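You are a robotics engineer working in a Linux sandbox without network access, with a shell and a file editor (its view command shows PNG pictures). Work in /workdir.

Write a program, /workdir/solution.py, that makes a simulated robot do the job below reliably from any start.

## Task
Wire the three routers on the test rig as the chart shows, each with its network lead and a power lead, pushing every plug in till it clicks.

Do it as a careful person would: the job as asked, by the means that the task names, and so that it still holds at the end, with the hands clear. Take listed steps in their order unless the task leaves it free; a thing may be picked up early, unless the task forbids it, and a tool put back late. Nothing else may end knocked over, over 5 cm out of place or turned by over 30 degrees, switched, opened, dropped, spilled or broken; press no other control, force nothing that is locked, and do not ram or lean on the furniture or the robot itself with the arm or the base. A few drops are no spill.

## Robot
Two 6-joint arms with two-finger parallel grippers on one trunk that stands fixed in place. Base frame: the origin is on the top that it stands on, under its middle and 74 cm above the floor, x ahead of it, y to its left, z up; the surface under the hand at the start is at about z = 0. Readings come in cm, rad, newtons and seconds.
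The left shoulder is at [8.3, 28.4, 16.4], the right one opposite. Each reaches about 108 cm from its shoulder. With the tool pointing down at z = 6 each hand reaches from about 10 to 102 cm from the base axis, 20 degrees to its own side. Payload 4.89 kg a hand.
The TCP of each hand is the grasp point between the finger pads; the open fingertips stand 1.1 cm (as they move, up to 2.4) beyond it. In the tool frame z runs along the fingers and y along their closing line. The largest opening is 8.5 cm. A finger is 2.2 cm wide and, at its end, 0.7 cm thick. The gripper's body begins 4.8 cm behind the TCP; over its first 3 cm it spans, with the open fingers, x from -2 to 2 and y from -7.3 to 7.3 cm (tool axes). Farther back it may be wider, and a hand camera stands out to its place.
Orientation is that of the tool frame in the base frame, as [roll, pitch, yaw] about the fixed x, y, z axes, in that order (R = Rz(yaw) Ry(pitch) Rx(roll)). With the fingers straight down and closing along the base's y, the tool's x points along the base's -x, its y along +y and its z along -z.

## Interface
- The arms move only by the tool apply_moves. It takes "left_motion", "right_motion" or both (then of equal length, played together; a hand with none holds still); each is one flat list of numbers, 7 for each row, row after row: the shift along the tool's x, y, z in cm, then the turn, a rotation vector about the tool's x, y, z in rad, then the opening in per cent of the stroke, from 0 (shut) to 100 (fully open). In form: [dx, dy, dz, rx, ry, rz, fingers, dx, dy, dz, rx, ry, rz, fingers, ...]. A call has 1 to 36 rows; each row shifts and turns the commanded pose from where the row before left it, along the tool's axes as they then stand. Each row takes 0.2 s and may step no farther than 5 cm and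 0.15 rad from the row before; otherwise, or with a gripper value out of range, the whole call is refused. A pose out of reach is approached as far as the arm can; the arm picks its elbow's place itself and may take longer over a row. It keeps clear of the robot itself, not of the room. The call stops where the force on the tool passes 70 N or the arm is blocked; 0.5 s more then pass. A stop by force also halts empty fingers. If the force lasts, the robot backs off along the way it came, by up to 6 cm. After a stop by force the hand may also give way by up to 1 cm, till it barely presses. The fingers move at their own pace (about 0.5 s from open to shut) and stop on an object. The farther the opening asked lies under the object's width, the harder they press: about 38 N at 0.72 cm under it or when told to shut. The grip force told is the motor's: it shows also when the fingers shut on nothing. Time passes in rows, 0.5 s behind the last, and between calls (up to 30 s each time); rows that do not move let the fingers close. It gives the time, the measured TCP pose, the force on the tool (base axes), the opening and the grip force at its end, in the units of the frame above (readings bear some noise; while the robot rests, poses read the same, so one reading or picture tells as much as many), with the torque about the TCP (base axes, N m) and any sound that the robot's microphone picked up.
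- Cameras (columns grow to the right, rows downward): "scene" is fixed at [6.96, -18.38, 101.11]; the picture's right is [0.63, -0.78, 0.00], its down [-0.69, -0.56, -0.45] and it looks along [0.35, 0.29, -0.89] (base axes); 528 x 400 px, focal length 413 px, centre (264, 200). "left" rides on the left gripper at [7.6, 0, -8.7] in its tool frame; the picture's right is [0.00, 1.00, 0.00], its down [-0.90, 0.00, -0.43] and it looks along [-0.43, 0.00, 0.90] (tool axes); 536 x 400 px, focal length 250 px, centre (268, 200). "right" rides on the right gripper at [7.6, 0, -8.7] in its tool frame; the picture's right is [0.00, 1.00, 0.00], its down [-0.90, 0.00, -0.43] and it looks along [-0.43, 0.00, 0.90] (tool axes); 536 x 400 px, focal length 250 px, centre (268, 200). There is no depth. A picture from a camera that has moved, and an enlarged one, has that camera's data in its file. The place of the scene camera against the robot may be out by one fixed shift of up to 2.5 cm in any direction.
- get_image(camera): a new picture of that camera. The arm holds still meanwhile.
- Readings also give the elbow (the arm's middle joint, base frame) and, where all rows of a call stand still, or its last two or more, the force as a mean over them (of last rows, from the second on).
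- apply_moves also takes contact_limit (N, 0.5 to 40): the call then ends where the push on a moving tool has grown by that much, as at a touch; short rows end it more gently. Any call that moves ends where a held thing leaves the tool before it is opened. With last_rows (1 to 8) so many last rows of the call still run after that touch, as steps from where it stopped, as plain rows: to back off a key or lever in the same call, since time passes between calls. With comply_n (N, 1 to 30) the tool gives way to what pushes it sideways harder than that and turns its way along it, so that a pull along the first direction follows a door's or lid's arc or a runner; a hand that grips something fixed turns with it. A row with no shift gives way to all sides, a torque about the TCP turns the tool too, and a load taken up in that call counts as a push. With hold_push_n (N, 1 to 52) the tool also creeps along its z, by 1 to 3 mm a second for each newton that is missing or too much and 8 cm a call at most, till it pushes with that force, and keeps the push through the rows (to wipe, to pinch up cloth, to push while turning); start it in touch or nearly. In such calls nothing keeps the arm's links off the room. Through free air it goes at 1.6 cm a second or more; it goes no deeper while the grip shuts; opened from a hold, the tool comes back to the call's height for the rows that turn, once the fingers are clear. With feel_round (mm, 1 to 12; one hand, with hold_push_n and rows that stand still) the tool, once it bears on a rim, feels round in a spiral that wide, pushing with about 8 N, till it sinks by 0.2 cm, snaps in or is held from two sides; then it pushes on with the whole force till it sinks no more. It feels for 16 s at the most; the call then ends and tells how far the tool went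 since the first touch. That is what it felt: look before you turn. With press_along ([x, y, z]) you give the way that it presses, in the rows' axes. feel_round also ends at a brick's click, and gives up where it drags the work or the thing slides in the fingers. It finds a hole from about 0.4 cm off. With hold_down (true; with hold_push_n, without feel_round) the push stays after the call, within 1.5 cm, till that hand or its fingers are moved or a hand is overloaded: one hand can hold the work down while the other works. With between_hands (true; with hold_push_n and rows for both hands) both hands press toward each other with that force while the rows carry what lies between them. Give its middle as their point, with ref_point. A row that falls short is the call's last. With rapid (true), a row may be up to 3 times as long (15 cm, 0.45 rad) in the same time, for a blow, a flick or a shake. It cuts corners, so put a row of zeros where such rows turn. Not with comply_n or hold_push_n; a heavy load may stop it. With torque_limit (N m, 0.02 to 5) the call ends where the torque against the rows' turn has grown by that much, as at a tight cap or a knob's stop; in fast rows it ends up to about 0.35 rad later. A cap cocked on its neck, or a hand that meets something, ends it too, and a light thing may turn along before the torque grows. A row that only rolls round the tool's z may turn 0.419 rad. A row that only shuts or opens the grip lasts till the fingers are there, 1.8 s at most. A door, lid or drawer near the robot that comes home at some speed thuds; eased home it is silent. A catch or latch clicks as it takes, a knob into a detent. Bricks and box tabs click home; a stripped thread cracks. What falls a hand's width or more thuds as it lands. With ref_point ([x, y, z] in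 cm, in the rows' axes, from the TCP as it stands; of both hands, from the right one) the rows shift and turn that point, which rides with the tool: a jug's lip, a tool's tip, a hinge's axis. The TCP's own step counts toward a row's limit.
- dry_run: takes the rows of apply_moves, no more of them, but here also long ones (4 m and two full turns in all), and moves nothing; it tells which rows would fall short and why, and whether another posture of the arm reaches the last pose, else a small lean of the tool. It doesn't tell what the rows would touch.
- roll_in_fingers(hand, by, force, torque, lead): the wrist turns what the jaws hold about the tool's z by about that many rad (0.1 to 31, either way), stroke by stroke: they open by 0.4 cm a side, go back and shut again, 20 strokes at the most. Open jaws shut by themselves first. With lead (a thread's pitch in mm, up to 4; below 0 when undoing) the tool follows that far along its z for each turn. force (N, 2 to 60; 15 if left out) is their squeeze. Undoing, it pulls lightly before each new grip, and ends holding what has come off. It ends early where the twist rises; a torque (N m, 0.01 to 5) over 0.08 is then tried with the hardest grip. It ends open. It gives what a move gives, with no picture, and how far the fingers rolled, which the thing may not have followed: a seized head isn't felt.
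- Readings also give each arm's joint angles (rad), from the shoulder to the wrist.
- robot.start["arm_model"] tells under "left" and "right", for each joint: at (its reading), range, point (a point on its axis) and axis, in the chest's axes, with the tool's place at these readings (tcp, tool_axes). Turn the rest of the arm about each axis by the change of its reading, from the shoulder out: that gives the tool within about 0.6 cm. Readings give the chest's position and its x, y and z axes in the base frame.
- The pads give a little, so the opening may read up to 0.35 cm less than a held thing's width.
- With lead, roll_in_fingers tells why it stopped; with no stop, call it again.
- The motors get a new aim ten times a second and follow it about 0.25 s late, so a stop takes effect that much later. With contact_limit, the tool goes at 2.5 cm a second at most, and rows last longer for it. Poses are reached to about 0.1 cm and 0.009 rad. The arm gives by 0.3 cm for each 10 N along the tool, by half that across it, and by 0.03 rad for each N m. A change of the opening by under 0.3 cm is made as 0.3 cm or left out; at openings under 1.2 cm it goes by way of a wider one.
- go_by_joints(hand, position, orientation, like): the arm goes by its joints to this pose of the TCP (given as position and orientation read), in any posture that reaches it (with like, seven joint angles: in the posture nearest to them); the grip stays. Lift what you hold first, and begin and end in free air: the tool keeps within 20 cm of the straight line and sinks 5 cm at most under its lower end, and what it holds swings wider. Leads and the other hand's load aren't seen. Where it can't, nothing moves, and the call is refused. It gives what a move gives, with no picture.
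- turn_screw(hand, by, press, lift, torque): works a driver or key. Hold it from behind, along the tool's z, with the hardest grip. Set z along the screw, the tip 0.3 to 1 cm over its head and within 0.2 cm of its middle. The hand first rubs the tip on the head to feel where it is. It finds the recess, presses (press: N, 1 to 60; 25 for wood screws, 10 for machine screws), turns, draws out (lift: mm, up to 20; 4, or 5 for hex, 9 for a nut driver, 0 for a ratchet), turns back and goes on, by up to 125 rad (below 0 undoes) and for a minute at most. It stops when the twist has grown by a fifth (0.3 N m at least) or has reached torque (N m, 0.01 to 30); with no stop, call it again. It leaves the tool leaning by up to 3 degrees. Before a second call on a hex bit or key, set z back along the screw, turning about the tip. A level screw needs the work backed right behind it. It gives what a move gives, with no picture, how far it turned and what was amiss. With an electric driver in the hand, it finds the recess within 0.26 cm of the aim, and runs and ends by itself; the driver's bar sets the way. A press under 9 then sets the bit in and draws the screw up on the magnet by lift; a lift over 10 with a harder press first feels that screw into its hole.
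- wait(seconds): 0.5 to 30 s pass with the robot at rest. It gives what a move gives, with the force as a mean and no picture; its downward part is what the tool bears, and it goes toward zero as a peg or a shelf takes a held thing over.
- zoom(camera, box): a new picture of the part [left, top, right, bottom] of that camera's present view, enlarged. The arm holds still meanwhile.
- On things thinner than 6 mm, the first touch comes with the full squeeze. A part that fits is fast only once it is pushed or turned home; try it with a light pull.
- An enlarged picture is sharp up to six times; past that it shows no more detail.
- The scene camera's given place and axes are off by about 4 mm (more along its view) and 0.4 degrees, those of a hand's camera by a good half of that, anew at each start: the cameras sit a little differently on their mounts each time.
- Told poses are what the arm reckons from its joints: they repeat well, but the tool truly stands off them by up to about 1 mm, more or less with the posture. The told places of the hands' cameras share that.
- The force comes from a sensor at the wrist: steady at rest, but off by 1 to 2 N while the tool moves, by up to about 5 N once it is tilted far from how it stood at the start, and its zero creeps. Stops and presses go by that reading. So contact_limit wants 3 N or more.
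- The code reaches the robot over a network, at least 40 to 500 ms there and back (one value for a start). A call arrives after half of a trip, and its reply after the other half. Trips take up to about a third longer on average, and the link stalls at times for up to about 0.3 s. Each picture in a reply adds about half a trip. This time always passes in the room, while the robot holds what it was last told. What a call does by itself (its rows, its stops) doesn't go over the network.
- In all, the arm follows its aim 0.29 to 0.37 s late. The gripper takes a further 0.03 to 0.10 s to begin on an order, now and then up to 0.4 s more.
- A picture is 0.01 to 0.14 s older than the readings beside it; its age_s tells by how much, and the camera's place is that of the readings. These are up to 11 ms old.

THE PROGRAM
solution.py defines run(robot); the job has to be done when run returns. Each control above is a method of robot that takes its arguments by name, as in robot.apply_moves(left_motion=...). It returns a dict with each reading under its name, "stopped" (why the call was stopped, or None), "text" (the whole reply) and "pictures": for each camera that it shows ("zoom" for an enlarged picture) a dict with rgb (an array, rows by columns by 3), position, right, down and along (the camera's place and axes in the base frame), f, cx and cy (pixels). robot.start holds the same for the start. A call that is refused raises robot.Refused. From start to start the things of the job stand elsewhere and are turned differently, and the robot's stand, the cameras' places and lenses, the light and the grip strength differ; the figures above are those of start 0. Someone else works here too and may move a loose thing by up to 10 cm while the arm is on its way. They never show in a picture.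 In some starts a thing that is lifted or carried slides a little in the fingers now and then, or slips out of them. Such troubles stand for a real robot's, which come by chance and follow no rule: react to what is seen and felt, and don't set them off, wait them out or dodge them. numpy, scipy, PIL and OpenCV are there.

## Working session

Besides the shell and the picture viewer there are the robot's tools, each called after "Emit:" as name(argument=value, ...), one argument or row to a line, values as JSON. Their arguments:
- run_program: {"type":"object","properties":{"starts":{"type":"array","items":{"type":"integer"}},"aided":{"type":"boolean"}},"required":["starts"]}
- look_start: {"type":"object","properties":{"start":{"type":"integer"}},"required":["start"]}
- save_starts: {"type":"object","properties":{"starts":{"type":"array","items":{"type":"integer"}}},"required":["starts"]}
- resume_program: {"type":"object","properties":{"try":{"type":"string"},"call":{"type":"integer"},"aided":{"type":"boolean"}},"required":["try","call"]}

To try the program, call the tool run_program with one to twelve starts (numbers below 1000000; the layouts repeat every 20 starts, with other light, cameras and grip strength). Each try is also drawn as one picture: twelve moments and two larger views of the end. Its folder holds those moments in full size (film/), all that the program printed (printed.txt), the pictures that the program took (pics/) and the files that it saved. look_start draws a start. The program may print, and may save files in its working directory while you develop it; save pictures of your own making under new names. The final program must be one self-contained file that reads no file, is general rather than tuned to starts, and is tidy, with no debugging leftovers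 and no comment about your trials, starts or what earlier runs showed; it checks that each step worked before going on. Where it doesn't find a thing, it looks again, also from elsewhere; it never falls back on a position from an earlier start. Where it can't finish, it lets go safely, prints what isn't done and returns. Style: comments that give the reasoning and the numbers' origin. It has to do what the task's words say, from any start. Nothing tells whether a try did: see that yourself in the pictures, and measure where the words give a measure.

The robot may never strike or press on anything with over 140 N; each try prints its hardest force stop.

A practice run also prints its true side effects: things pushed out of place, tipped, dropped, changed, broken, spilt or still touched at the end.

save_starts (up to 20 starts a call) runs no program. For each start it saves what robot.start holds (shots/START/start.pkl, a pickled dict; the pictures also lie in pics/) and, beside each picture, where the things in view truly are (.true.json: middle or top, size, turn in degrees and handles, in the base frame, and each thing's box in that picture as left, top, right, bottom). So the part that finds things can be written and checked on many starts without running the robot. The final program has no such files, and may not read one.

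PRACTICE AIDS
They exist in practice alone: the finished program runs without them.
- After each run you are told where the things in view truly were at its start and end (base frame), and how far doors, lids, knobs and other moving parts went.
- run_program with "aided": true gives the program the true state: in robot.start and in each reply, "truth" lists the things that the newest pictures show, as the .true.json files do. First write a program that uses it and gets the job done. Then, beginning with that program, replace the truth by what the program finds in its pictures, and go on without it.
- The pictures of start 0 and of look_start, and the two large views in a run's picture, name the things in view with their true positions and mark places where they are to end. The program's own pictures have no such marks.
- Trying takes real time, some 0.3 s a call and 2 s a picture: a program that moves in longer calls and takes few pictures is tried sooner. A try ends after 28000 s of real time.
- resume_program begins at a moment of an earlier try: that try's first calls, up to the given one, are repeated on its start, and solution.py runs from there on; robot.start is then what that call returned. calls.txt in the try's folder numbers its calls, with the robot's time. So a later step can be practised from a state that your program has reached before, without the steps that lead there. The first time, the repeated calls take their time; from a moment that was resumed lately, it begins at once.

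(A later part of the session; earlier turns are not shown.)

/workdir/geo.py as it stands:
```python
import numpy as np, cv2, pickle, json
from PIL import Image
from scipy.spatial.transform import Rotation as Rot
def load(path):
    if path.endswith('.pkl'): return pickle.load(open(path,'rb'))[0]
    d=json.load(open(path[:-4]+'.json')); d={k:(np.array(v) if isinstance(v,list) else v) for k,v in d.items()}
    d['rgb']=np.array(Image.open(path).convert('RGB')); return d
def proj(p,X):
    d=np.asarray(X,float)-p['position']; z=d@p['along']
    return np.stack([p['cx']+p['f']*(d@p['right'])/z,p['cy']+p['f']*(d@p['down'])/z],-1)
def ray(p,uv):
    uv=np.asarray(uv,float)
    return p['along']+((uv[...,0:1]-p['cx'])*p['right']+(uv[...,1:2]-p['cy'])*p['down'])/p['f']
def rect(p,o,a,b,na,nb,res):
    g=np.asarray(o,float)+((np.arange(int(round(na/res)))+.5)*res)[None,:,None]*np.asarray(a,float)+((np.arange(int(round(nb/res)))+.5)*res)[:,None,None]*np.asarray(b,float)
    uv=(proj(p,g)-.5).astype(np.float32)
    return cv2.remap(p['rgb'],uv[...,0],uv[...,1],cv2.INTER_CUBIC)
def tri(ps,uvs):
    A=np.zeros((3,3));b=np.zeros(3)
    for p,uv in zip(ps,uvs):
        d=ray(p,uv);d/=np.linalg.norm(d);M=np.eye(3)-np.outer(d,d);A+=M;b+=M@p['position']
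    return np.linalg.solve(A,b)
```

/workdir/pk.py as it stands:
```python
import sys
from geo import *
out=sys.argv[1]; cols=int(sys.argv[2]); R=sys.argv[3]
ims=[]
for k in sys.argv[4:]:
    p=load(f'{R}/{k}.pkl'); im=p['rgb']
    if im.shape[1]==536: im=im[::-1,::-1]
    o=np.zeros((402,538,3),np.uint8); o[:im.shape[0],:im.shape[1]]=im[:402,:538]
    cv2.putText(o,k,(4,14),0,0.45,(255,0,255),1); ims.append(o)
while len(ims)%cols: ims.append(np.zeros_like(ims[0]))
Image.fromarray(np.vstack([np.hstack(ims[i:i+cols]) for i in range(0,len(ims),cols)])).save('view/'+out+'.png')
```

View /workdir/view/a.png

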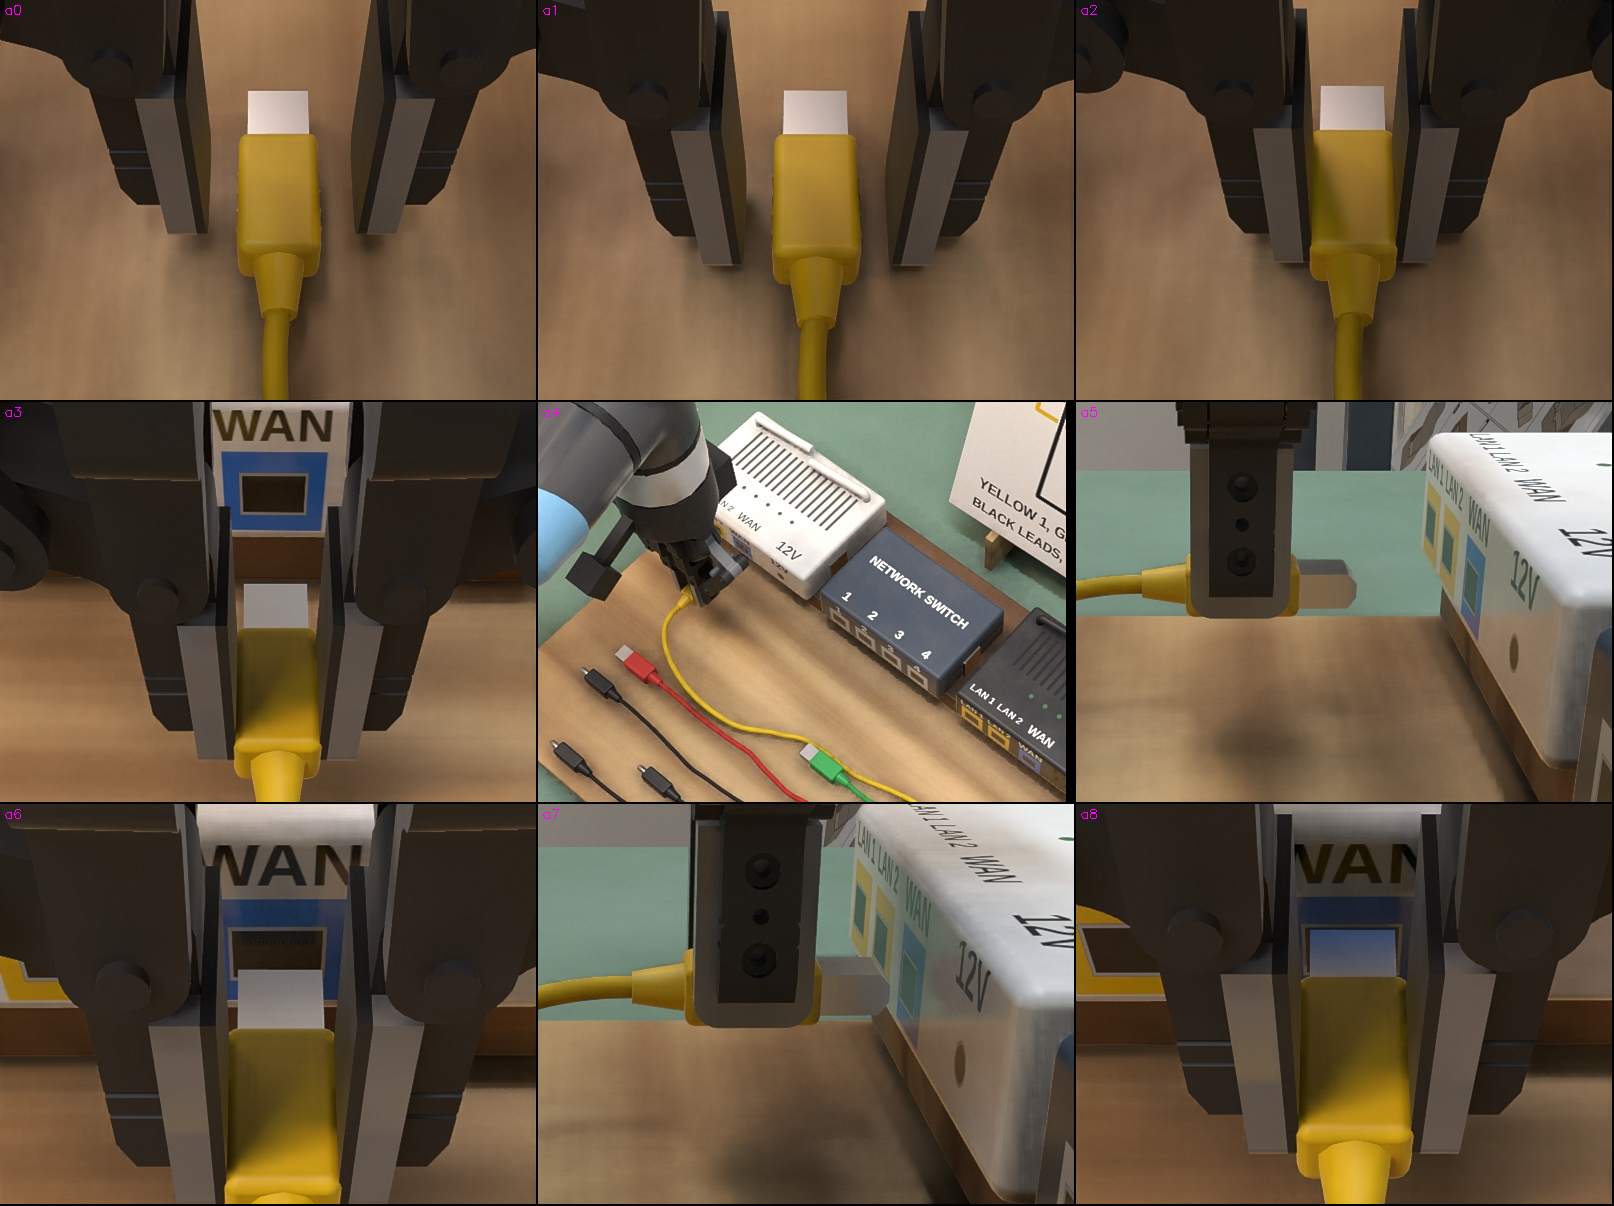

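View /workdir/view/b.png

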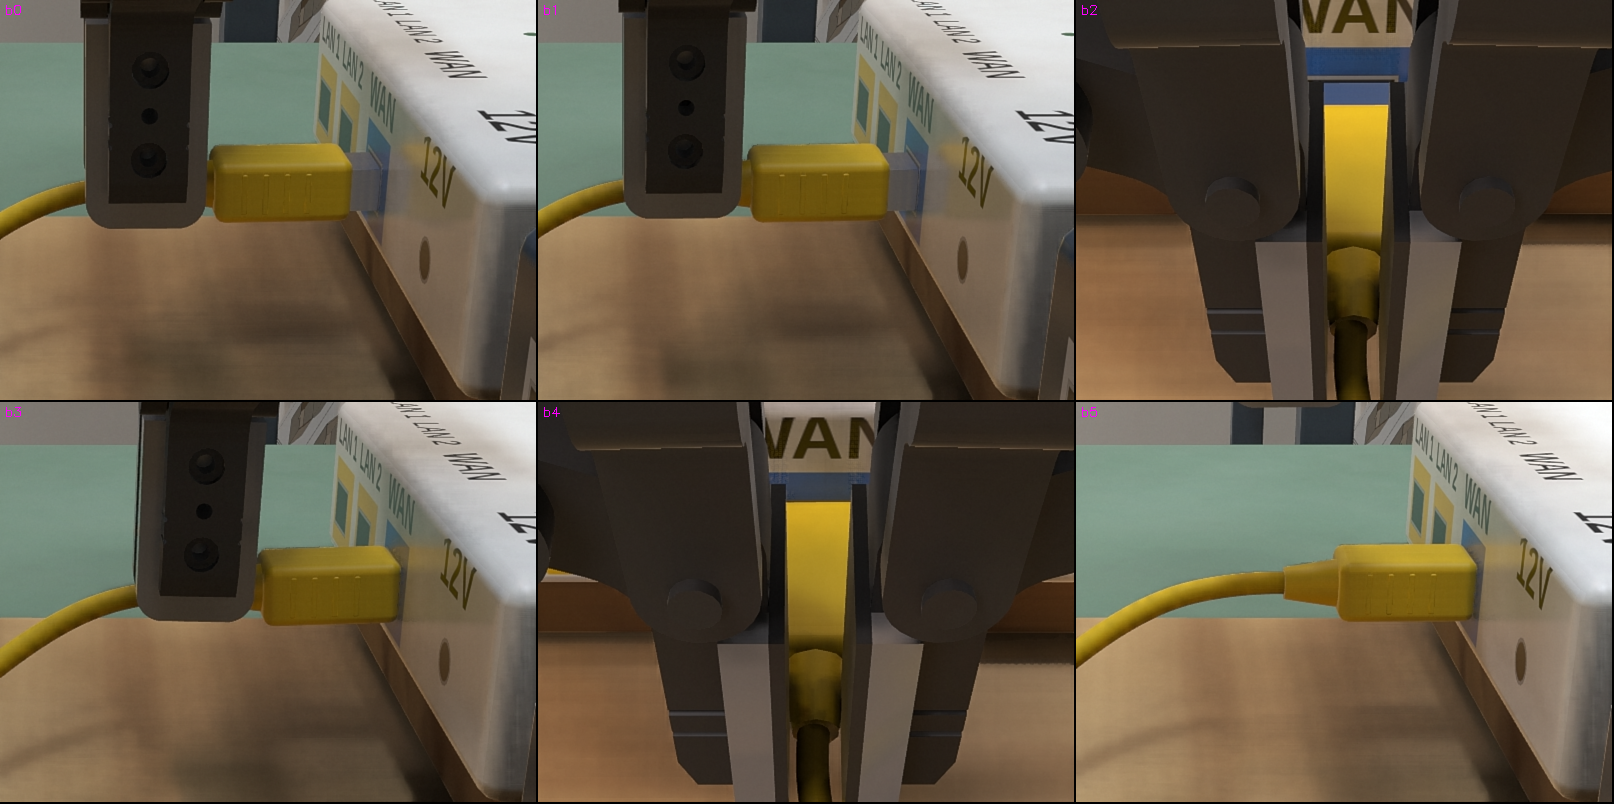

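```bash
cd /workdir; python pk.py a 2 runs/011_start0 c0 c1 c2 c3; cat runs/011_start0/printed.txt | cut -c1-260 | head -40
```

```text
go right [ 33 -20  30] -> [ 33.01 -20.    29.96] rot err [-0.006 -0.     0.002] F [0.8, -0.4, 1.2] w 8.52 None []
go left [43.3 33.2  9.5] -> [43.25 33.19  9.49] rot err [0.    0.003 0.004] F [-0.3, -0.1, 0.7] w 0.0 None []
go left [43.3 33.2  7.5] -> [43.27 33.2   7.56] rot err [0.002 0.002 0.002] F [0.2, -0.6, 0.6] w 0.0 None []
go left [43.3 34.6  7.5] -> [43.3  34.26  7.54] rot err [0.004 0.002 0.002] F [-0.4, -1.7, 0.6] w 0.0 stopped in row 21 (left hand): the force on the tool changed by as much as was asked; the commanded pose now lies on the row's line, as far along as the tool 
PROBE 43.3 0.3 [43.3, 34.26, 7.54]
go left [43.3 33.2  7.5] -> [43.31 33.23  7.46] rot err [-0.006 -0.005 -0.007] F [-0.2, 0.1, 0.5] w 0.0 None []
go left [43.3  33.2   9.25] -> [43.29 33.21  9.21] rot err [0.002 0.    0.002] F [-0.4, -0.1, 0.1] w 0.0 None []
go left [43.3  33.2   7.25] -> [43.29 33.17  7.32] rot err [0.002 0.002 0.002] F [-0.6, -0.1, 0.7] w 0.0 None []
go left [43.3  34.6   7.25] -> [43.34 34.27  7.28] rot err [0.002 0.002 0.002] F [-0.2, -1.3, 0.4] w 0.0 stopped in row 21 (left hand): the force on the tool changed by as much as was asked; the commanded pose now lies on the row's line, as far along as the to
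PROBE 43.3 0.55 [43.34, 34.27, 7.28]
go left [43.3  33.2   7.25] -> [43.24 33.21  7.28] rot err [0.    0.    0.002] F [0.4, 0.5, 0.4] w 0.0 None []
go left [43.3 33.2  9. ] -> [43.34 33.2   8.97] rot err [0.002 0.    0.002] F [-0.4, -0.3, -0.3] w 0.0 None []
go left [43.3 33.2  7. ] -> [43.28 33.22  7.07] rot err [0.002 0.    0.002] F [-0.2, -0.3, 0.6] w 0.0 None []
go left [43.3 34.6  7. ] -> [43.31 33.78  7.05] rot err [0.002 0.    0.002] F [-0.3, -1.5, 0.5] w 0.0 stopped in row 13 (left hand): the force on the tool changed by as much as was asked; the commanded pose now lies on the row's line, as far along as the tool 
PROBE 43.3 0.8 [43.31, 33.78, 7.05]
go left [43.3 33.2  7. ] -> [43.29 33.17  6.93] rot err [-0.     0.002 -0.006] F [-0.6, 0.1, 0.6] w 0.0 None []
go left [43.3 33.2  8.7] -> [43.25 33.15  8.7 ] rot err [-0.006 -0.005  0.002] F [-0.1, -0.3, -0.1] w 0.0 None []
go left [43.3 33.2  6.7] -> [43.28 33.24  6.71] rot err [0.003 0.002 0.002] F [0.0, -0.1, 0.3] w 0.0 None []
go left [43.3 34.6  6.7] -> [43.33 33.66  6.75] rot err [0.003 0.002 0.002] F [-0.2, -0.6, 0.5] w 0.0 stopped in row 10 (left hand): the force on the tool changed by as much as was asked; the commanded pose now lies on the row's line, as far along as the tool 
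PROBE 43.3 1.1 [43.33, 33.66, 6.75]
go left [43.3 33.2  6.7] -> [43.3  33.21  6.74] rot err [0.001 0.002 0.004] F [-0.4, 0.4, 0.3] w 0.0 None []
go left [42.2 33.2  8.7] -> [42.21 33.21  8.63] rot err [ 0.002 -0.    -0.008] F [-0.5, 0.4, 0.3] w 0.0 None []
go left [42.2 33.2  6.7] -> [42.18 33.16  6.69] rot err [-0.004 -0.002  0.002] F [0.1, 0.3, 0.4] w 0.0 None []
go left [42.2 34.6  6.7] -> [42.22 33.69  6.67] rot err [-0.004 -0.002  0.001] F [-0.6, -0.2, 0.5] w 0.0 stopped in row 12 (left hand): the force on the tool changed by as much as was asked; the commanded pose now lies on the row's line, as far along as the to
PROBE 42.2 1.1 [42.22, 33.69, 6.67]
go left [42.2 33.2  6.7] -> [42.17 33.22  6.76] rot err [-0.004 -0.002  0.001] F [0.0, -0.1, 0.4] w 0.0 None []
go left [41.9 33.2  8.7] -> [41.94 33.17  8.65] rot err [0.002 0.004 0.001] F [-0.2, 0.3, -0.3] w 0.0 None []
go left [41.9 33.2  6.7] -> [41.88 33.19  6.77] rot err [ 0.004 -0.002  0.   ] F [-0.6, -0.3, 1.0] w 0.0 None []
go left [41.9 34.6  6.7] -> [41.87 34.26  6.75] rot err [0.002 0.002 0.002] F [-0.2, -1.3, 0.2] w 0.0 stopped in row 21 (left hand): the force on the tool changed by as much as was asked; the commanded pose now lies on the row's line, as far along as the tool 
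PROBE 41.9 1.1 [41.87, 34.26, 6.75]
go left [41.9 33.2  6.7] -> [41.9  33.24  6.66] rot err [0.001 0.002 0.002] F [-0.6, 0.1, 0.0] w 0.0 None []
go left [40 33 12] -> [39.97 32.99 12.02] rot err [-0.005 -0.005  0.002] F [-0.1, -0.4, 0.1] w 2.41 None []
go left [29.  36.8 12. ] -> [28.98 36.71 11.95] rot err [ 0.004  0.003 -0.007] F [0.2, -0.2, 0.3] w 2.41 None []
go left [29.  36.7  4.1] -> [28.96 36.7   4.21] rot err [-0.007 -0.004  0.001] F [0.0, 0.2, 0.6] w 2.41 None []
    110.6 [28.94, 36.73, 4.18] [3.14, -0.002, -1.574] F [0.1, 0.2, 0.4] T [-0.04, -0.02, 0.0] w 1.2 38.0 []
go left [29.  36.7 11. ] -> [29.05 36.64 10.96] rot err [-0.004 -0.002  0.003] F [-0.2, -0.4, -0.1] w 1.2 None []
go left [38.   31.15  9.  ] -> [38.06 31.21  9.01] rot err [-0.    -0.002 -0.002] F [-0.8, -0.3, 0.3] w 1.2 None []
go left [41.5  31.15  6.9 ] -> [41.45 31.24  6.87] rot err [-0.    -0.002 -0.004] F [-0.9, -0.2, 0.3] w 1.2 None []
go right [39  5 20] -> [39.    5.06 20.02] rot err [ 0.004 -0.    -0.003] F [-0.1, -2.2, -1.2] w 8.52 None []
go right [39 15 12] -> [38.95 14.97 12.03] rot err [-0.001  0.004  0.   ] F [-0.1, -1.8, -1.2] w 8.52 None []
```

View /workdir/view/a.png

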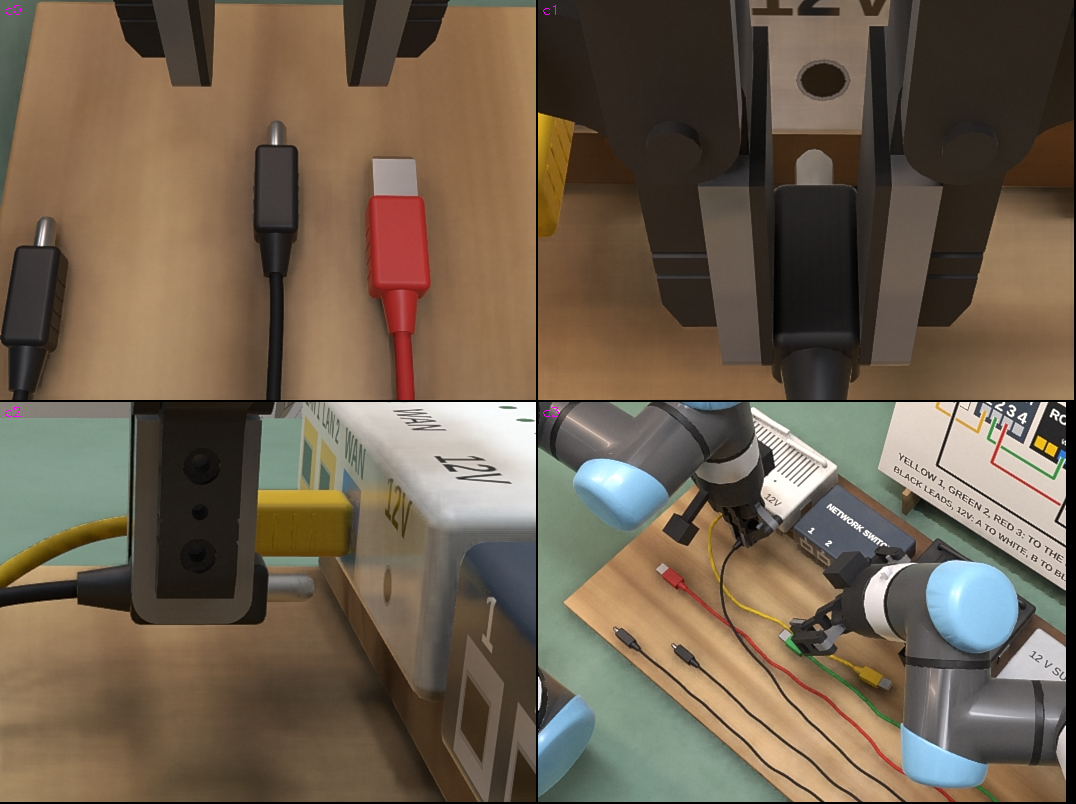

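```bash
cd /workdir; python - <<'E'
import json,glob,pickle,numpy as np
for s in range(20):
    st=pickle.load(open(f'shots/{s}/start.pkl','rb'))
    T={}
    for f in glob.glob(f'shots/{s}/pics/*.true.json'):
        for t in json.load(open(f))['things']: T.setdefault(t['name'],t)
    y=T.get('yellow network plug'); 
    rig=[ (k,v.get('centre'),v.get('yaw'),v.get('foot_top_z')) for k,v in T.items() if 'rig' in k]
    print(s,y and (y['centre'],y['yaw']),rig,st['chest position'],[round(st['pictures'][c]['f']) for c in('left','right')],st['left_position'],st['right_position'])
print(list(T))
am=st['arm_model']; print(type(am['left']))
print(am['left'])
print([k for k in st])
E
```

```text
0 ([38.4, 36.0, 2.0], 0.0) [] [0.0, -0.0, 16.4] [250, 250] [57.52, 36.98, 36.15] [54.73, -12.43, 28.1]
1 ([33.8, 27.2, 2.0], -1.0) [] [-0.01, -0.01, 16.4] [250, 250] [55.49, 26.99, 30.35] [50.86, -23.73, 36.54]
2 ([33.4, 26.0, 2.0], 0.0) [] [0.0, -0.0, 16.38] [250, 250] [52.77, 19.08, 31.91] [63.48, -36.73, 31.86]
3 ([32.4, 26.8, 2.0], 1.0) [] [-0.01, -0.01, 16.41] [250, 250] [60.88, 21.63, 27.75] [53.89, -27.82, 30.51]
4 ([33.4, 26.0, 2.0], 0.0) [] [-0.0, -0.0, 16.39] [250, 250] [60.55, 28.29, 31.68] [63.0, -32.31, 34.83]
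5 ([32.6, 28.3, 2.0], 1.0) [] [-0.01, 0.01, 16.4] [250, 250] [53.28, 17.57, 34.99] [51.27, -22.77, 36.06]
6 ([38.4, 16.0, 2.0], 0.0) [] [0.01, 0.01, 16.4] [250, 250] [56.0, 3.69, 36.03] [47.94, -40.36, 29.23]
7 ([38.4, 31.0, 2.0], 0.0) [] [0.01, 0.0, 16.4] [250, 250] [53.85, 26.99, 27.86] [53.21, -17.89, 35.68]
8 ([38.8, 21.2, 2.0], -1.0) [] [-0.02, 0.01, 16.4] [250, 250] [54.77, 12.21, 33.19] [47.62, -29.68, 33.27]
9 ([37.6, 31.8, 2.0], 0.0) [] [-0.02, -0.02, 16.41] [250, 250] [54.13, 36.28, 26.77] [54.19, -14.54, 27.8]
10 ([33.4, 26.0, 2.0], 0.0) [] [0.01, -0.03, 16.4] [250, 250] [61.12, 26.62, 32.27] [51.38, -22.59, 33.29]
11 ([33.4, 26.0, 2.0], -1.0) [] [-0.02, -0.01, 16.4] [250, 250] [53.85, 15.82, 36.52] [52.18, -20.7, 31.09]
12 ([33.4, 26.0, 2.0], 0.0) [] [0.01, 0.01, 16.38] [250, 250] [64.5, 29.5, 30.26] [51.79, -21.47, 30.71]
13 ([32.9, 17.4, 2.0], 1.0) [] [-0.0, -0.01, 16.41] [250, 250] [55.87, 5.27, 33.26] [17.78, -64.59, 34.94]
14 ([33.4, 26.0, 2.0], 0.0) [] [-0.03, -0.0, 16.41] [250, 250] [60.83, 22.49, 33.75] [50.61, -24.35, 35.42]
15 ([32.9, 26.8, 2.0], 0.0) [] [0.01, 0.01, 16.38] [250, 250] [64.15, 29.23, 27.32] [51.37, -22.61, 33.82]
16 ([33.4, 26.0, 2.0], 0.0) [] [-0.0, -0.0, 16.4] [250, 250] [52.77, 19.06, 32.16] [54.97, -32.55, 26.2]
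17 ([33.4, 26.0, 2.0], 0.0) [] [0.01, -0.0, 16.4] [250, 250] [54.26, 14.19, 27.29] [55.51, -28.11, 30.17]
18 ([37.8, 36.4, 2.0], 0.0) [('router test rig', [38.2, 6.2, 4.1], -90.0, [0.0, 8.2])] [0.0, -0.0, 16.4] [250, 250] [55.97, 48.69, 34.49] [55.8, -5.54, 33.33]
19 ([33.4, 26.0, 2.0], 0.0) [] [-0.0, -0.0, 16.4] [250, 250] [63.25, 19.81, 30.38] [57.58, -24.3, 26.11]
['yellow network lead', 'yellow network plug', 'green network lead', 'green network plug', 'red network lead', 'red network plug', 'black power lead', 'black power plug']
<class 'dict'>
{'at': [0.14957, 0.25761, 0.0, 1.38789, 1.64602, 1.57045, 0.14975], 'range': [[-2.96706, 2.96706], [-1.65806, 1.95477], [0.0, 0.0], [0.03491, 2.86234], [-1.15192, 4.76475], [-2.96706, 2.96706], [-3.05433, 3.05433]], 'point': [[6.0, 42.0, 0.0], [3.94, 28.35, 0.0], [3.94, 28.35, 0.0], [16.6, 39.69, 41.1], [55.26, 33.87, 38.17], [53.37, 21.31, 38.17], [63.26, 19.82, 28.17]], 'axis': [[0.0, 0.0, -1.0], [0.149, 0.9888, 0.0], [0.0, 0.0, 0.0], [0.149, 0.9888, 0.0], [-0.149, -0.9888, 0.0], [0.9888, -0.149, 0.0003], [-0.0003, 0.0004, 1.0]], 'slides': [False, False, False, False, False, False, False], 'tcp': [63.26, 19.81, 13.97], 'tool_axes': [[-1.0, -0.0002, -0.0003], [-0.0002, 1.0, -0.0004], [0.0003, -0.0004, -1.0]]}
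['stopped', 'text', 'clock', 'left_position', 'left_orientation', 'left_contact_force', 'left_wrist_torque', 'left_gripper_width', 'left_grip_force', 'left_joint angles', 'left_elbow', 'right_position', 'right_orientation', 'right_contact_force', 'right_wrist_torque', 'right_gripper_width', 'right_grip_force', 'right_joint angles', 'right_elbow', 'chest position', 'chest axes', 'pictures', 'arm_model']
```

```bash
mkdir -p /workdir/src; cd /workdir; cat > src/a_base.py <<'E'
"""Wire the three routers on the test rig: six leads, twelve plugs, one plug at a time.

Lengths are in cm, angles in rad, forces in N. All looking is done with the hand cameras.
"""
import itertools
from dataclasses import dataclass

import cv2
import numpy as np
from numpy.lib.stride_tricks import sliding_window_view
from scipy.optimize import least_squares, linear_sum_assignment, minimize
from scipy.spatial.transform import Rotation

# ---------------------------------------------------------------- the rig and the leads
# The rig's own frame: the origin lies on the table under the middle of the row of boxes,
# x goes into their fronts, y runs along them to the left. Sizes are measured on the rig.
BOARD_TOP = 1.4
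BOARD_DEPTH, BOARD_HALF_LENGTH = 24.2, 38.0     # the part in front of the boxes
SOCKET_HEIGHT = 4.8
SOCKETS = {
    "white LAN1": 35.55, "white LAN2": 32.85, "white WAN": 29.75, "white 12V": 25.25,
    "switch 1": 18.65, "switch 2": 15.85, "switch 3": 13.05, "switch 4": 10.25,
    "black LAN1": 4.55, "black LAN2": 1.85, "black WAN": -1.25, "black 12V": -5.75,
    "supply A": -12.35, "supply B": -15.55, "supply C": -18.75,
    "cream LAN1": -24.45, "cream LAN2": -27.15, "cream WAN": -30.25, "cream 12V": -34.75,
}
POWER_SOCKETS = [name for name in SOCKETS if "12V" in name or "supply" in name]

# The chart: "Yellow 1, green 2, red 3: to the blue WAN ports. Black leads, 12 V: A to white,
# B to black, C to cream." Each row: colour, cord length, left socket, right socket.
CHART = [
    ("yellow", 30.0, "white WAN", "switch 1"),
    ("green", 33.0, "switch 2", "black WAN"),
    ("red", 55.0, "switch 3", "cream WAN"),
    ("black", 48.0, "white 12V", "supply A"),
    ("black", 48.0, "black 12V", "supply B"),
    ("black", 48.0, "supply C", "cream 12V"),
]

# ---------------------------------------------------------------- poses
DOWN = np.diag([-1.0, 1.0, -1.0])   # fingers down; the camera rides on the robot's side of them
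UP = np.array([0.0, 0.0, 1.0])


def turned(yaw, pitch=0.0, roll=0.0):
    """Axes whose x heads along yaw and points upward by pitch."""
    return Rotation.from_euler("ZYX", [yaw, -pitch, roll]).as_matrix()


def heading(yaw):
    return np.array([np.cos(yaw), np.sin(yaw), 0.0])


def wrapped(angle):
    return (angle + np.pi) % (2 * np.pi) - np.pi


@dataclass
class Pose:
    """Place and turn of a plug (x toward its tip), of the rig, or of a hand.

    For a hand, x points away from its camera and z toward its wrist, so it holds a level plug
    upright when both have the same yaw, and a positive pitch leans the wrist back.
    """
    at: np.ndarray
    yaw: float = 0.0
    pitch: float = 0.0
    roll: float = 0.0

    @classmethod
    def of(cls, at, axes):
        yaw, dip, roll = Rotation.from_matrix(axes).as_euler("ZYX")
        return cls(np.asarray(at, float), yaw, -dip, roll)

    @property
    def axes(self):
        return turned(self.yaw, self.pitch, self.roll)

    def world(self, points):
        return self.at + np.asarray(points, float) @ self.axes.T

    def local(self, points):
        return (np.asarray(points, float) - self.at) @ self.axes

    def shifted(self, by):
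        return Pose(self.at + by, self.yaw, self.pitch, self.roll)

    def __mul__(self, inner):
        return Pose.of(self.world(inner.at), self.axes @ inner.axes)

    def inverse(self):
        return Pose.of(-self.at @ self.axes, self.axes.T)


# ---------------------------------------------------------------- pictures
FINGER_TIP = 2.4            # beyond the TCP, at the small openings used on plugs
FINGER_HALF_WIDTH = 1.1


class View:
    """A hand camera's picture, with the hand's pose and the correction of its mount."""

    def __init__(self, picture, hand_pose, opening, mount):
        self.rgb = np.asarray(picture["rgb"], np.float32)
        self.f = picture["f"]
        self.centre = np.array([picture["cx"], picture["cy"]], float)
        self.told_at = np.array(picture["position"], float)
        self.told_axes = np.column_stack([picture[k] for k in ("right", "down", "along")])
        self.hand_pose, self.opening = hand_pose, opening
        self.remount(mount)

    def remount(self, mount):
        self.at = self.told_at + self.told_axes @ mount[:3]
        self.axes = self.told_axes @ Rotation.from_rotvec(mount[3:]).as_matrix()

    def project(self, points):
        seen = (np.asarray(points, float) - self.at) @ self.axes
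        return self.centre + self.f * seen[..., :2] / np.maximum(seen[..., 2:], 0.1)

    def sample(self, points, image=None):
        """The picture's colours (or another image's values) at a grid of points in space."""
        pixels = (self.project(points) - 0.5).astype(np.float32)
        return cv2.remap(self.rgb if image is None else image, pixels[..., 0], pixels[..., 1],
                         cv2.INTER_LINEAR, borderMode=cv2.BORDER_REPLICATE)

    def shows(self, points):
        """Which points lie in the picture and are not hidden by the hand's own gripper."""
        pixels = self.project(points)
        inside = np.all((pixels > 1) & (pixels < np.array(self.rgb.shape[1::-1]) - 1), axis=-1)
        eye = self.hand_pose.local(self.at)
        sight = self.hand_pose.local(points) - eye
        # The line of sight where it passes the fingers' near edge.
        passing = eye + sight * ((-FINGER_HALF_WIDTH - eye[0]) / np.maximum(sight[..., :1], 1e-3))
        above_tip = passing[..., 2] + FINGER_TIP + 0.1
        aside = np.abs(passing[..., 1]) - self.opening / 2
        on_finger = (above_tip > 0) & (aside > -0.1) & (aside < 1.5 + above_tip)
        return inside & ~on_finger & (above_tip < 6.0)


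def grid(origin, first, second, shape, step):
    """Points of a plane: rows run along first, columns along second, from origin."""
    rows, columns = np.meshgrid(np.arange(shape[0]), np.arange(shape[1]), indexing="ij")
    return origin + step * (rows[..., None] * first + columns[..., None] * second)


def blurred(image, sigma):
    return cv2.GaussianBlur(image, (0, 0), sigma)


def tint(rgb, colour):
    """How strongly each pixel shows a colour, as a share of its brightness."""
    r, g, b = np.moveaxis(rgb, -1, 0)
    excess = {"red": r - 2 * g + np.minimum(b, g),
              "green": g - np.maximum(r, b),
              "yellow": np.minimum(r, g) - b - 0.5 * np.abs(r - g),
              "blue": b - r}[colour]
    return excess / (rgb.max(axis=-1) + 15.0)


# ---------------------------------------------------------------- hands
STROKE = 8.5
ROW_SHIFT, ROW_TURN, MOST_ROWS = 4.0, 0.14, 36      # a little under the interface's limits


class Hand:
    """One arm. Moves are reckoned from the measured pose, so errors never add up."""

    def __init__(self, robot, side):
        self.robot, self.side = robot, side
        self.sign = 1 if side == "left" else -1
        self.mount = np.zeros(6)
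        self.opening = STROKE
        self.snapped = False
        self.note(robot.start)

    def note(self, reply):
        axes = Rotation.from_euler("xyz", reply[self.side + "_orientation"]).as_matrix()
        self.pose = Pose.of(reply[self.side + "_position"], axes @ DOWN)
        self.width = reply[self.side + "_gripper_width"]
        self.force = np.array(reply[self.side + "_contact_force"], float)
        self.stopped = reply["stopped"]
        self.snapped |= any("snap" in line or "click" in line
                            for line in reply["text"].splitlines() if line.startswith("heard"))

    def rows(self, path, shift=ROW_SHIFT, turn=ROW_TURN):
        """Rows along straight lines through the poses; yaw never wraps, so no wrist winds up."""
        rows, now = [], self.pose
        for goal in path:
            start = now
            swing = np.array([goal.yaw - start.yaw, goal.pitch - start.pitch,
                              goal.roll - start.roll])
            count = int(np.ceil(max(np.linalg.norm(goal.at - start.at) / shift,
                                    np.abs(swing).sum() / turn, 1)))
            for share in np.arange(1, count + 1) / count:
                step = Pose(start.at + share * (goal.at - start.at),
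                            *(np.array([start.yaw, start.pitch, start.roll]) + share * swing))
                tool = now.axes @ DOWN
                spin = Rotation.from_matrix(tool.T @ step.axes @ DOWN).as_rotvec()
                rows.append([*((step.at - now.at) @ tool), *spin, 100 * self.opening / STROKE])
                now = step
        return rows

    def still(self, count=1):
        return [[0.0] * 6 + [100 * self.opening / STROKE]] * count

    def play(self, rows, **options):
        """Run the rows; True if nothing stopped them."""
        for first in range(0, len(rows), MOST_ROWS):
            motion = [float(v) for row in rows[first:first + MOST_ROWS] for v in row]
            self.note(self.robot.apply_moves(**{self.side + "_motion": motion}, **options))
            if self.stopped:
                return False
        return True

    def move(self, *path, shift=ROW_SHIFT, **options):
        """Go through the poses; True if the hand got there. The still row lets it settle."""
        done = self.play(self.rows(path, shift) + self.still(), **options)
        return done and np.linalg.norm(self.pose.at - path[-1].at) < 1.0

    def reaches(self, *path):
        motion = [float(v) for row in self.rows(path, 15.0, 0.6)[:MOST_ROWS] for v in row]
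        try:
            reply = self.robot.dry_run(**{self.side + "_motion": motion})
        except self.robot.Refused:
            return False
        return "fall short" not in reply["text"]

    def open_to(self, opening):
        self.opening = opening
        return self.play(self.still(3))

    def look(self, at=None, zoom=1.0):
        """A picture; enlarged around a point in space if one is given."""
        if at is None:
            picture = self.robot.get_image(camera=self.side)["pictures"][self.side]
        else:
            picture = self.robot.zoom(camera=self.side, box=self.box(at, zoom))["pictures"]["zoom"]
        return View(picture, self.pose, self.width, self.mount)

    def box(self, at, zoom):
        # The camera keeps its place on the hand, so the picture at the start stands for any.
        start = self.robot.start
        axes = Rotation.from_euler("xyz", start[self.side + "_orientation"]).as_matrix()
        then = Pose.of(start[self.side + "_position"], axes @ DOWN)
        view = View(start["pictures"][self.side], then, STROKE, self.mount)
        whole = np.array(view.rgb.shape[1::-1])
        size = np.round(whole / zoom)
        corner = np.clip(np.round(view.project(then.world(self.pose.local(at))) - size / 2),
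                         0, whole - size)
        return [int(v) for v in (*corner, *(corner + size))]


# ---------------------------------------------------------------- finding the rig
def socket_at(rig, name):
    return rig.world([0.0, SOCKETS[name], SOCKET_HEIGHT])


def rough_rig(views):
    """Match the routers' blue and yellow frames, as a pattern, in the plane of the sockets."""
    step, origin, shape = 0.2, np.array([15.0, -80.0, SOCKET_HEIGHT]), (300, 800)
    points = grid(origin, np.array([1.0, 0, 0]), np.array([0, 1.0, 0]), shape, step)
    maps = {}
    for colour, floor in (("blue", 0.35), ("yellow", 0.3)):     # above the boxes' own tints
        seen = [view.sample(points, np.clip((tint(view.rgb, colour) - floor) / 0.15, 0, 1))
                * view.shows(points) for view in views]
        maps[colour] = blurred(np.max(seen, axis=0).astype(np.float32), 0.5 / step)
    frames = [("blue" if "WAN" in name else "yellow", y) for name, y in SOCKETS.items()
              if "WAN" in name or "LAN" in name]
    best = (0.0, None)
    for yaw in np.radians(np.arange(-30, 30.1, 1.0)):
        score = np.zeros(shape, np.float32)
        for colour, y in frames:
            offset = np.float32([[1, 0, y * np.cos(yaw) / step], [0, 1, -y * np.sin(yaw) / step]])
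            score += np.minimum(0.5, cv2.warpAffine(maps[colour], offset, shape[::-1],
                                                    flags=cv2.WARP_INVERSE_MAP | cv2.INTER_LINEAR)
                                ) * (2 if colour == "blue" else 1)
        if score.max() > best[0]:
            spot = points[np.unravel_index(score.argmax(), shape)]
            best = (score.max(), Pose(spot * [1, 1, 0], yaw))
    return best


def socket_pixel(view, rig, name, reach):
    """Where an empty socket shows, within reach of its expected place; None if it is unclear.

    A socket looks the same when turned half round, whatever its colours and the light, so
    its middle is the point about which the straightened picture best matches itself.
    """
    step = 0.04
    half = np.array([0.55, 0.55] if name in POWER_SOCKETS else [0.65, 0.85])
    window, span = np.round(half / step).astype(int), int(round(reach / step))
    across = rig.axes[:, 1]
    middle = socket_at(rig, name)
    corner = middle - step * ((window[0] + span) * UP + (window[1] + span) * across)
    if not view.shows(middle + np.outer([-0.7, 0, 0.7], half[1] * across)).all():
        return None
    patch = np.sqrt(view.sample(grid(corner, UP, across, 2 * (window + span) + 1, step)))
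    patch = blurred(patch, 1.0) - blurred(patch, 5.0)
    tiles = sliding_window_view(patch, 2 * window + 1, axis=(0, 1))
    match = np.einsum("ijckl,ijckl->ij", tiles, tiles[..., ::-1, ::-1])
    i, j = np.unravel_index(match.argmax(), match.shape)
    if min(i, j) == 0 or max(i, j) == 2 * span or match[i, j] < 0.55 * (tiles[i, j] ** 2).sum():
        return None

    def summit(before, top, after):
        return (before - after) / (2 * (before + after - 2 * top))

    rise = i - span + summit(*match[i - 1:i + 2, j])
    side = j - span + summit(*match[i, j - 1:j + 2])
    return view.project(middle + step * (rise * UP + side * across))


def fit_rig(views, rig, names, reach, mount=None):
    """The rig's pose from the sockets seen; with a mount given, that is refined along with it.

    Returns the pose, the mount and how many sightings agree with them.
    """
    sightings = [(view, name, pixel) for view in views for name in names
                 if np.linalg.norm(socket_at(rig, name) - view.at) < 36.0   # too small beyond
                 for pixel in [socket_pixel(view, rig, name, reach)] if pixel is not None]
    if not sightings:
        return rig, mount, 0
    # What is known beforehand: the rig within about 1 cm, a mount as the interface says.
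    start = np.r_[rig.at[:2], rig.yaw, [] if mount is None else np.zeros(6)]
    spread = np.r_[1.0, 1.0, 0.02, [0.25] * 3, [0.005] * 3][:len(start)]

    def misses(x):
        if mount is not None:
            for view in views:
                view.remount(x[3:])
        pose = Pose(np.r_[x[:2], 0.0], x[2])
        pixels = [(view.project(socket_at(pose, name)) - pixel) / view.f
                  for view, name, pixel in sightings]
        return np.r_[np.ravel(pixels) / 0.002, (x - start) / spread]    # about half a pixel

    x = least_squares(misses, start, loss="soft_l1", x_scale=spread).x
    agreeing = (np.hypot(*misses(x)[:2 * len(sightings)].reshape(-1, 2).T) < 3).sum()
    return Pose(np.r_[x[:2], 0.0], x[2]), (None if mount is None else x[3:]), int(agreeing)
E
cat > dev.py <<'E'
import sys, glob, json, numpy as np, cv2, pickle
from PIL import Image
import geo
def load_src(parts=None):
    g={}
    src=''.join(open(f).read() for f in sorted(glob.glob('/workdir/src/[a-y]_*.py')))
    import types
    m=types.ModuleType('sol'); sys.modules['sol']=m
    exec(compile(src,'solution','exec'),m.__dict__)
    return m
S=load_src()
def view(path,mount=None,opening=8.5):
    p=geo.load(path)
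    # hand pose from the told camera
    C=np.column_stack([p['right'],p['down'],p['along']])
    Ct=np.column_stack([[0,1,0],[-.9028,0,-.43],[-.43,0,.9028]])
    T=C@Ct.T; at=p['position']-T@[7.55,0,-8.69]
    u,_,vt=np.linalg.svd(T); T=u@vt
    return S.View(p,S.Pose.of(at,T@S.DOWN),opening,np.zeros(6) if mount is None else np.array(mount))
def save(name,im):
    im=np.asarray(im)
    if im.dtype!=np.uint8: im=np.clip(im*(255 if im.max()<=1.5 else 1),0,255).astype(np.uint8)
    Image.fromarray(im).save('/workdir/view/'+name+'.png')
def tile(ims,cols):
    ims=[np.dstack([i]*3) if i.ndim==2 else i for i in ims]
    H=max(i.shape[0] for i in ims);W=max(i.shape[1] for i in ims)
    ims=[np.pad(i,((0,H-i.shape[0]+2),(0,W-i.shape[1]+2),(0,0))) for i in ims]
    while len(ims)%cols: ims.append(np.zeros_like(ims[0]))
    return np.vstack([np.hstack(ims[i:i+cols]) for i in range(0,len(ims),cols)])
np.set_printoptions(precision=2,suppress=True,linewidth=170)
E
cat > t1.py <<'E'
from dev import *
import time
for s in (1,3,6,8,13,18):
    v=view(f'runs/015_start{s}/pics/010_left.png')
    t=time.time(); sc,rig=S.rough_rig([v]); t1=time.time()
    net=[n for n in S.SOCKETS if n not in S.POWER_SOCKETS]
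    r2,_,n=S.fit_rig([v],rig,net,0.7)
    print(s,round(float(sc),2),rig.at,round(np.degrees(rig.yaw),1),'|',r2.at,round(np.degrees(r2.yaw),2),n,round(t1-t,2),round(time.time()-t1,2))
E
python t1.py
```

```text
1 1.88 [32.6 20.4  0. ] -1.0 | [32.42 21.07  0.  ] -1.11 1 0.44 0.06
3 1.81 [31.2 19.4  0. ] 1.0 | [31.17 19.27  0.  ] 1.46 1 0.43 0.06
6 1.86 [36.2  9.6  0. ] 0.0 | [36.06  9.45  0.  ] -0.45 1 0.45 0.08
8 1.82 [37.  15.2  0. ] -1.0 | [36.99 15.72  0.  ] -1.73 1 0.44 0.07
13 1.81 [31.4 10.6  0. ] 1.0 | [31.27  9.86  0.  ] 1.41 2 0.47 0.08
18 0.95 [ 36.8 -31.8   0. ] 2.0 | [ 36.54 -31.7    0.  ] 2.2 1 0.47 0.07
```

```bash
cd /workdir; cat > t2.py <<'E'
from dev import *
ims=[]
for s in (1,8,13):
    v=view(f'runs/015_start{s}/pics/010_left.png')
    for c in('blue','yellow'):
        t=S.tint(v.rgb,c)[::-1,::-1]
        ims.append(np.clip(t*400,0,255).astype(np.uint8))
    rig=S.Pose(np.array([{1:39.9,8:44.9,13:40}[s],{1:-3.1,8:-9.1,13:-12.7}[s],0]),np.radians({1:-1,8:-1,13:1}[s]))
    for n in ('white WAN','black WAN','black LAN1'):
        p=S.socket_at(rig,n); u=v.project(p).astype(int)
        P=v.rgb[u[1]-8:u[1]+9,u[0]-10:u[0]+11]; c='blue' if 'WAN' in n else 'yellow'
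        t=S.tint(P,c); k=np.unravel_index(t.argmax(),t.shape)
        print(s,n,v.shows(p),P[k],t.max())
save('a',tile(ims,2))
E
python t2.py
```

```text
1 white WAN True [ 70.  85. 125.] 0.39285713
1 black WAN True [ 49.  75. 119.] 0.52238804
1 black LAN1 True [163. 123.  30.] 0.41011235
8 white WAN True [ 66.  84. 124.] 0.4172662
8 black WAN True [ 58.  81. 119.] 0.4552239
8 black LAN1 True [172. 132.  36.] 0.4064171
13 white WAN True [ 95. 109. 147.] 0.32098764
13 black WAN True [ 77.  97. 140.] 0.4064516
13 black LAN1 True [210. 151.  39.] 0.36666667
```

View /workdir/view/a.png

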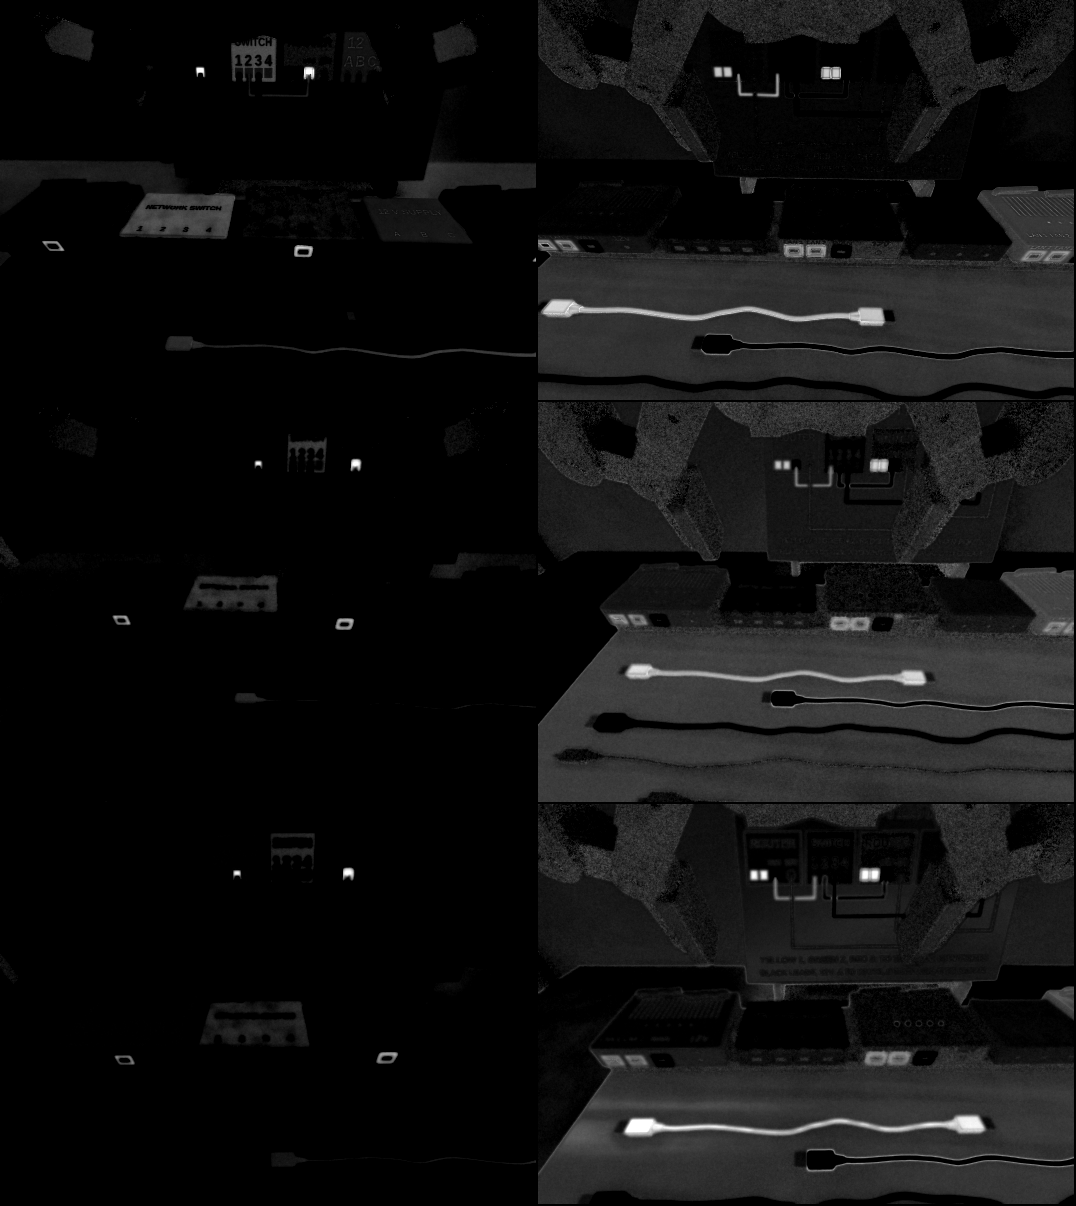

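```bash
cd /workdir; python - <<'E'
import re
s=open('src/a_base.py').read()
a=s.index('def rough_rig'); b=s.index('def socket_pixel')
s=s[:a]+'''def rough_rig(views):
    """Match the routers' blue and yellow frames, as a pattern, in the plane of the sockets.

    Returns the best pose and how many routers show there.
    """
    step, shape = 0.2, (300, 800)
    points = grid(np.array([15.0, -80.0, SOCKET_HEIGHT]), heading(0), heading(np.pi / 2),
                  shape, step)
    spots = {}
    for colour in ("blue", "yellow"):
        seen = []
        for view in views:
            flat = view.sample(points, tint(view.rgb, colour))
            seen.append((blurred(flat, 0.6 / step) - blurred(flat, 2.0 / step))
                        * view.shows(points))
        # A frame stands out from its surroundings by 0.1 or more.
        spots[colour] = np.clip(np.max(seen, axis=0) / 0.1, 0, 1.5).astype(np.float32)

    def frame(name, yaw):
        y = SOCKETS[name] / step
        offset = np.float32([[1, 0, y * np.cos(yaw)], [0, 1, -y * np.sin(yaw)]])
        return cv2.warpAffine(spots["blue" if "WAN" in name else "yellow"], offset, shape[::-1],
                              flags=cv2.WARP_INVERSE_MAP | cv2.INTER_LINEAR)

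    best = (-1.0, None, 0)
    for yaw in np.radians(np.arange(-30, 30.1, 1.0)):
        routers = np.array([np.cbrt(frame(box + " WAN", yaw) * frame(box + " LAN1", yaw)
                                    * frame(box + " LAN2", yaw))
                            for box in ("white", "black", "cream")])
        score = routers.sum(axis=0)
        i, j = np.unravel_index(score.argmax(), shape)
        if score[i, j] > best[0]:
            best = (score[i, j], Pose(points[i, j] * [1, 1, 0], yaw),
                    int((routers[:, i, j] > 0.4).sum()))
            print(routers[:, i, j]) if False else None
    return best[1:]


'''+s[b:]
s=s.replace("            print(routers[:, i, j]) if False else None\n","")
s=s.replace('''        aside = np.abs(passing[..., 1]) - self.opening / 2
        on_finger = (above_tip > 0) & (aside > -0.1) & (aside < 1.5 + above_tip)
''','''        aside = np.abs(passing[..., 1]) - self.opening / 2
        # It may still meet a pad's face farther on, where it has spread by up to a third.
        spread = np.abs(passing[..., 1]) * np.clip(above_tip / 9.0, 0, 0.34)
        on_finger = (above_tip > 0) & (aside + spread > -0.05) & (aside < 1.5 + above_tip)
''')
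open('src/a_base.py','w').write(s)
E
cat > t1.py <<'E'
from dev import *
import time
for s in (1,3,6,8,13,18):
    v=view(f'runs/015_start{s}/pics/010_left.png')
    t=time.time(); rig,sc=S.rough_rig([v]); t1=time.time()
    net=[n for n in S.SOCKETS if n not in S.POWER_SOCKETS]
    r2,_,n=S.fit_rig([v],rig,net,0.7)
    print(s,sc,rig.at,round(np.degrees(rig.yaw),1),'|',r2.at,round(np.degrees(r2.yaw),2),n,round(t1-t,2),round(time.time()-t1,2))
E
python t1.py
```

```text
1 2 [40.6 -2.4  0. ] -1.0 | [40.64 -3.1   0.  ] 0.65 3 0.42 0.08
3 2 [40.  -4.2  0. ] 2.0 | [39.64 -4.45  0.  ] 1.13 4 0.44 0.08
6 2 [ 45.4 -14.8   0. ] 1.0 | [ 45.08 -14.36   0.  ] 1.13 4 0.48 0.07
8 2 [45.6 -9.8  0. ] 0.0 | [45.   -9.29  0.  ] -1.3 6 0.47 0.08
13 2 [ 39.8 -12.8   0. ] 1.0 | [ 39.57 -12.89   0.  ] 0.67 8 0.41 0.08
18 2 [44.2  5.8  0. ] 0.0 | [43.92  6.28  0.  ] -0.02 2 0.35 0.03
```

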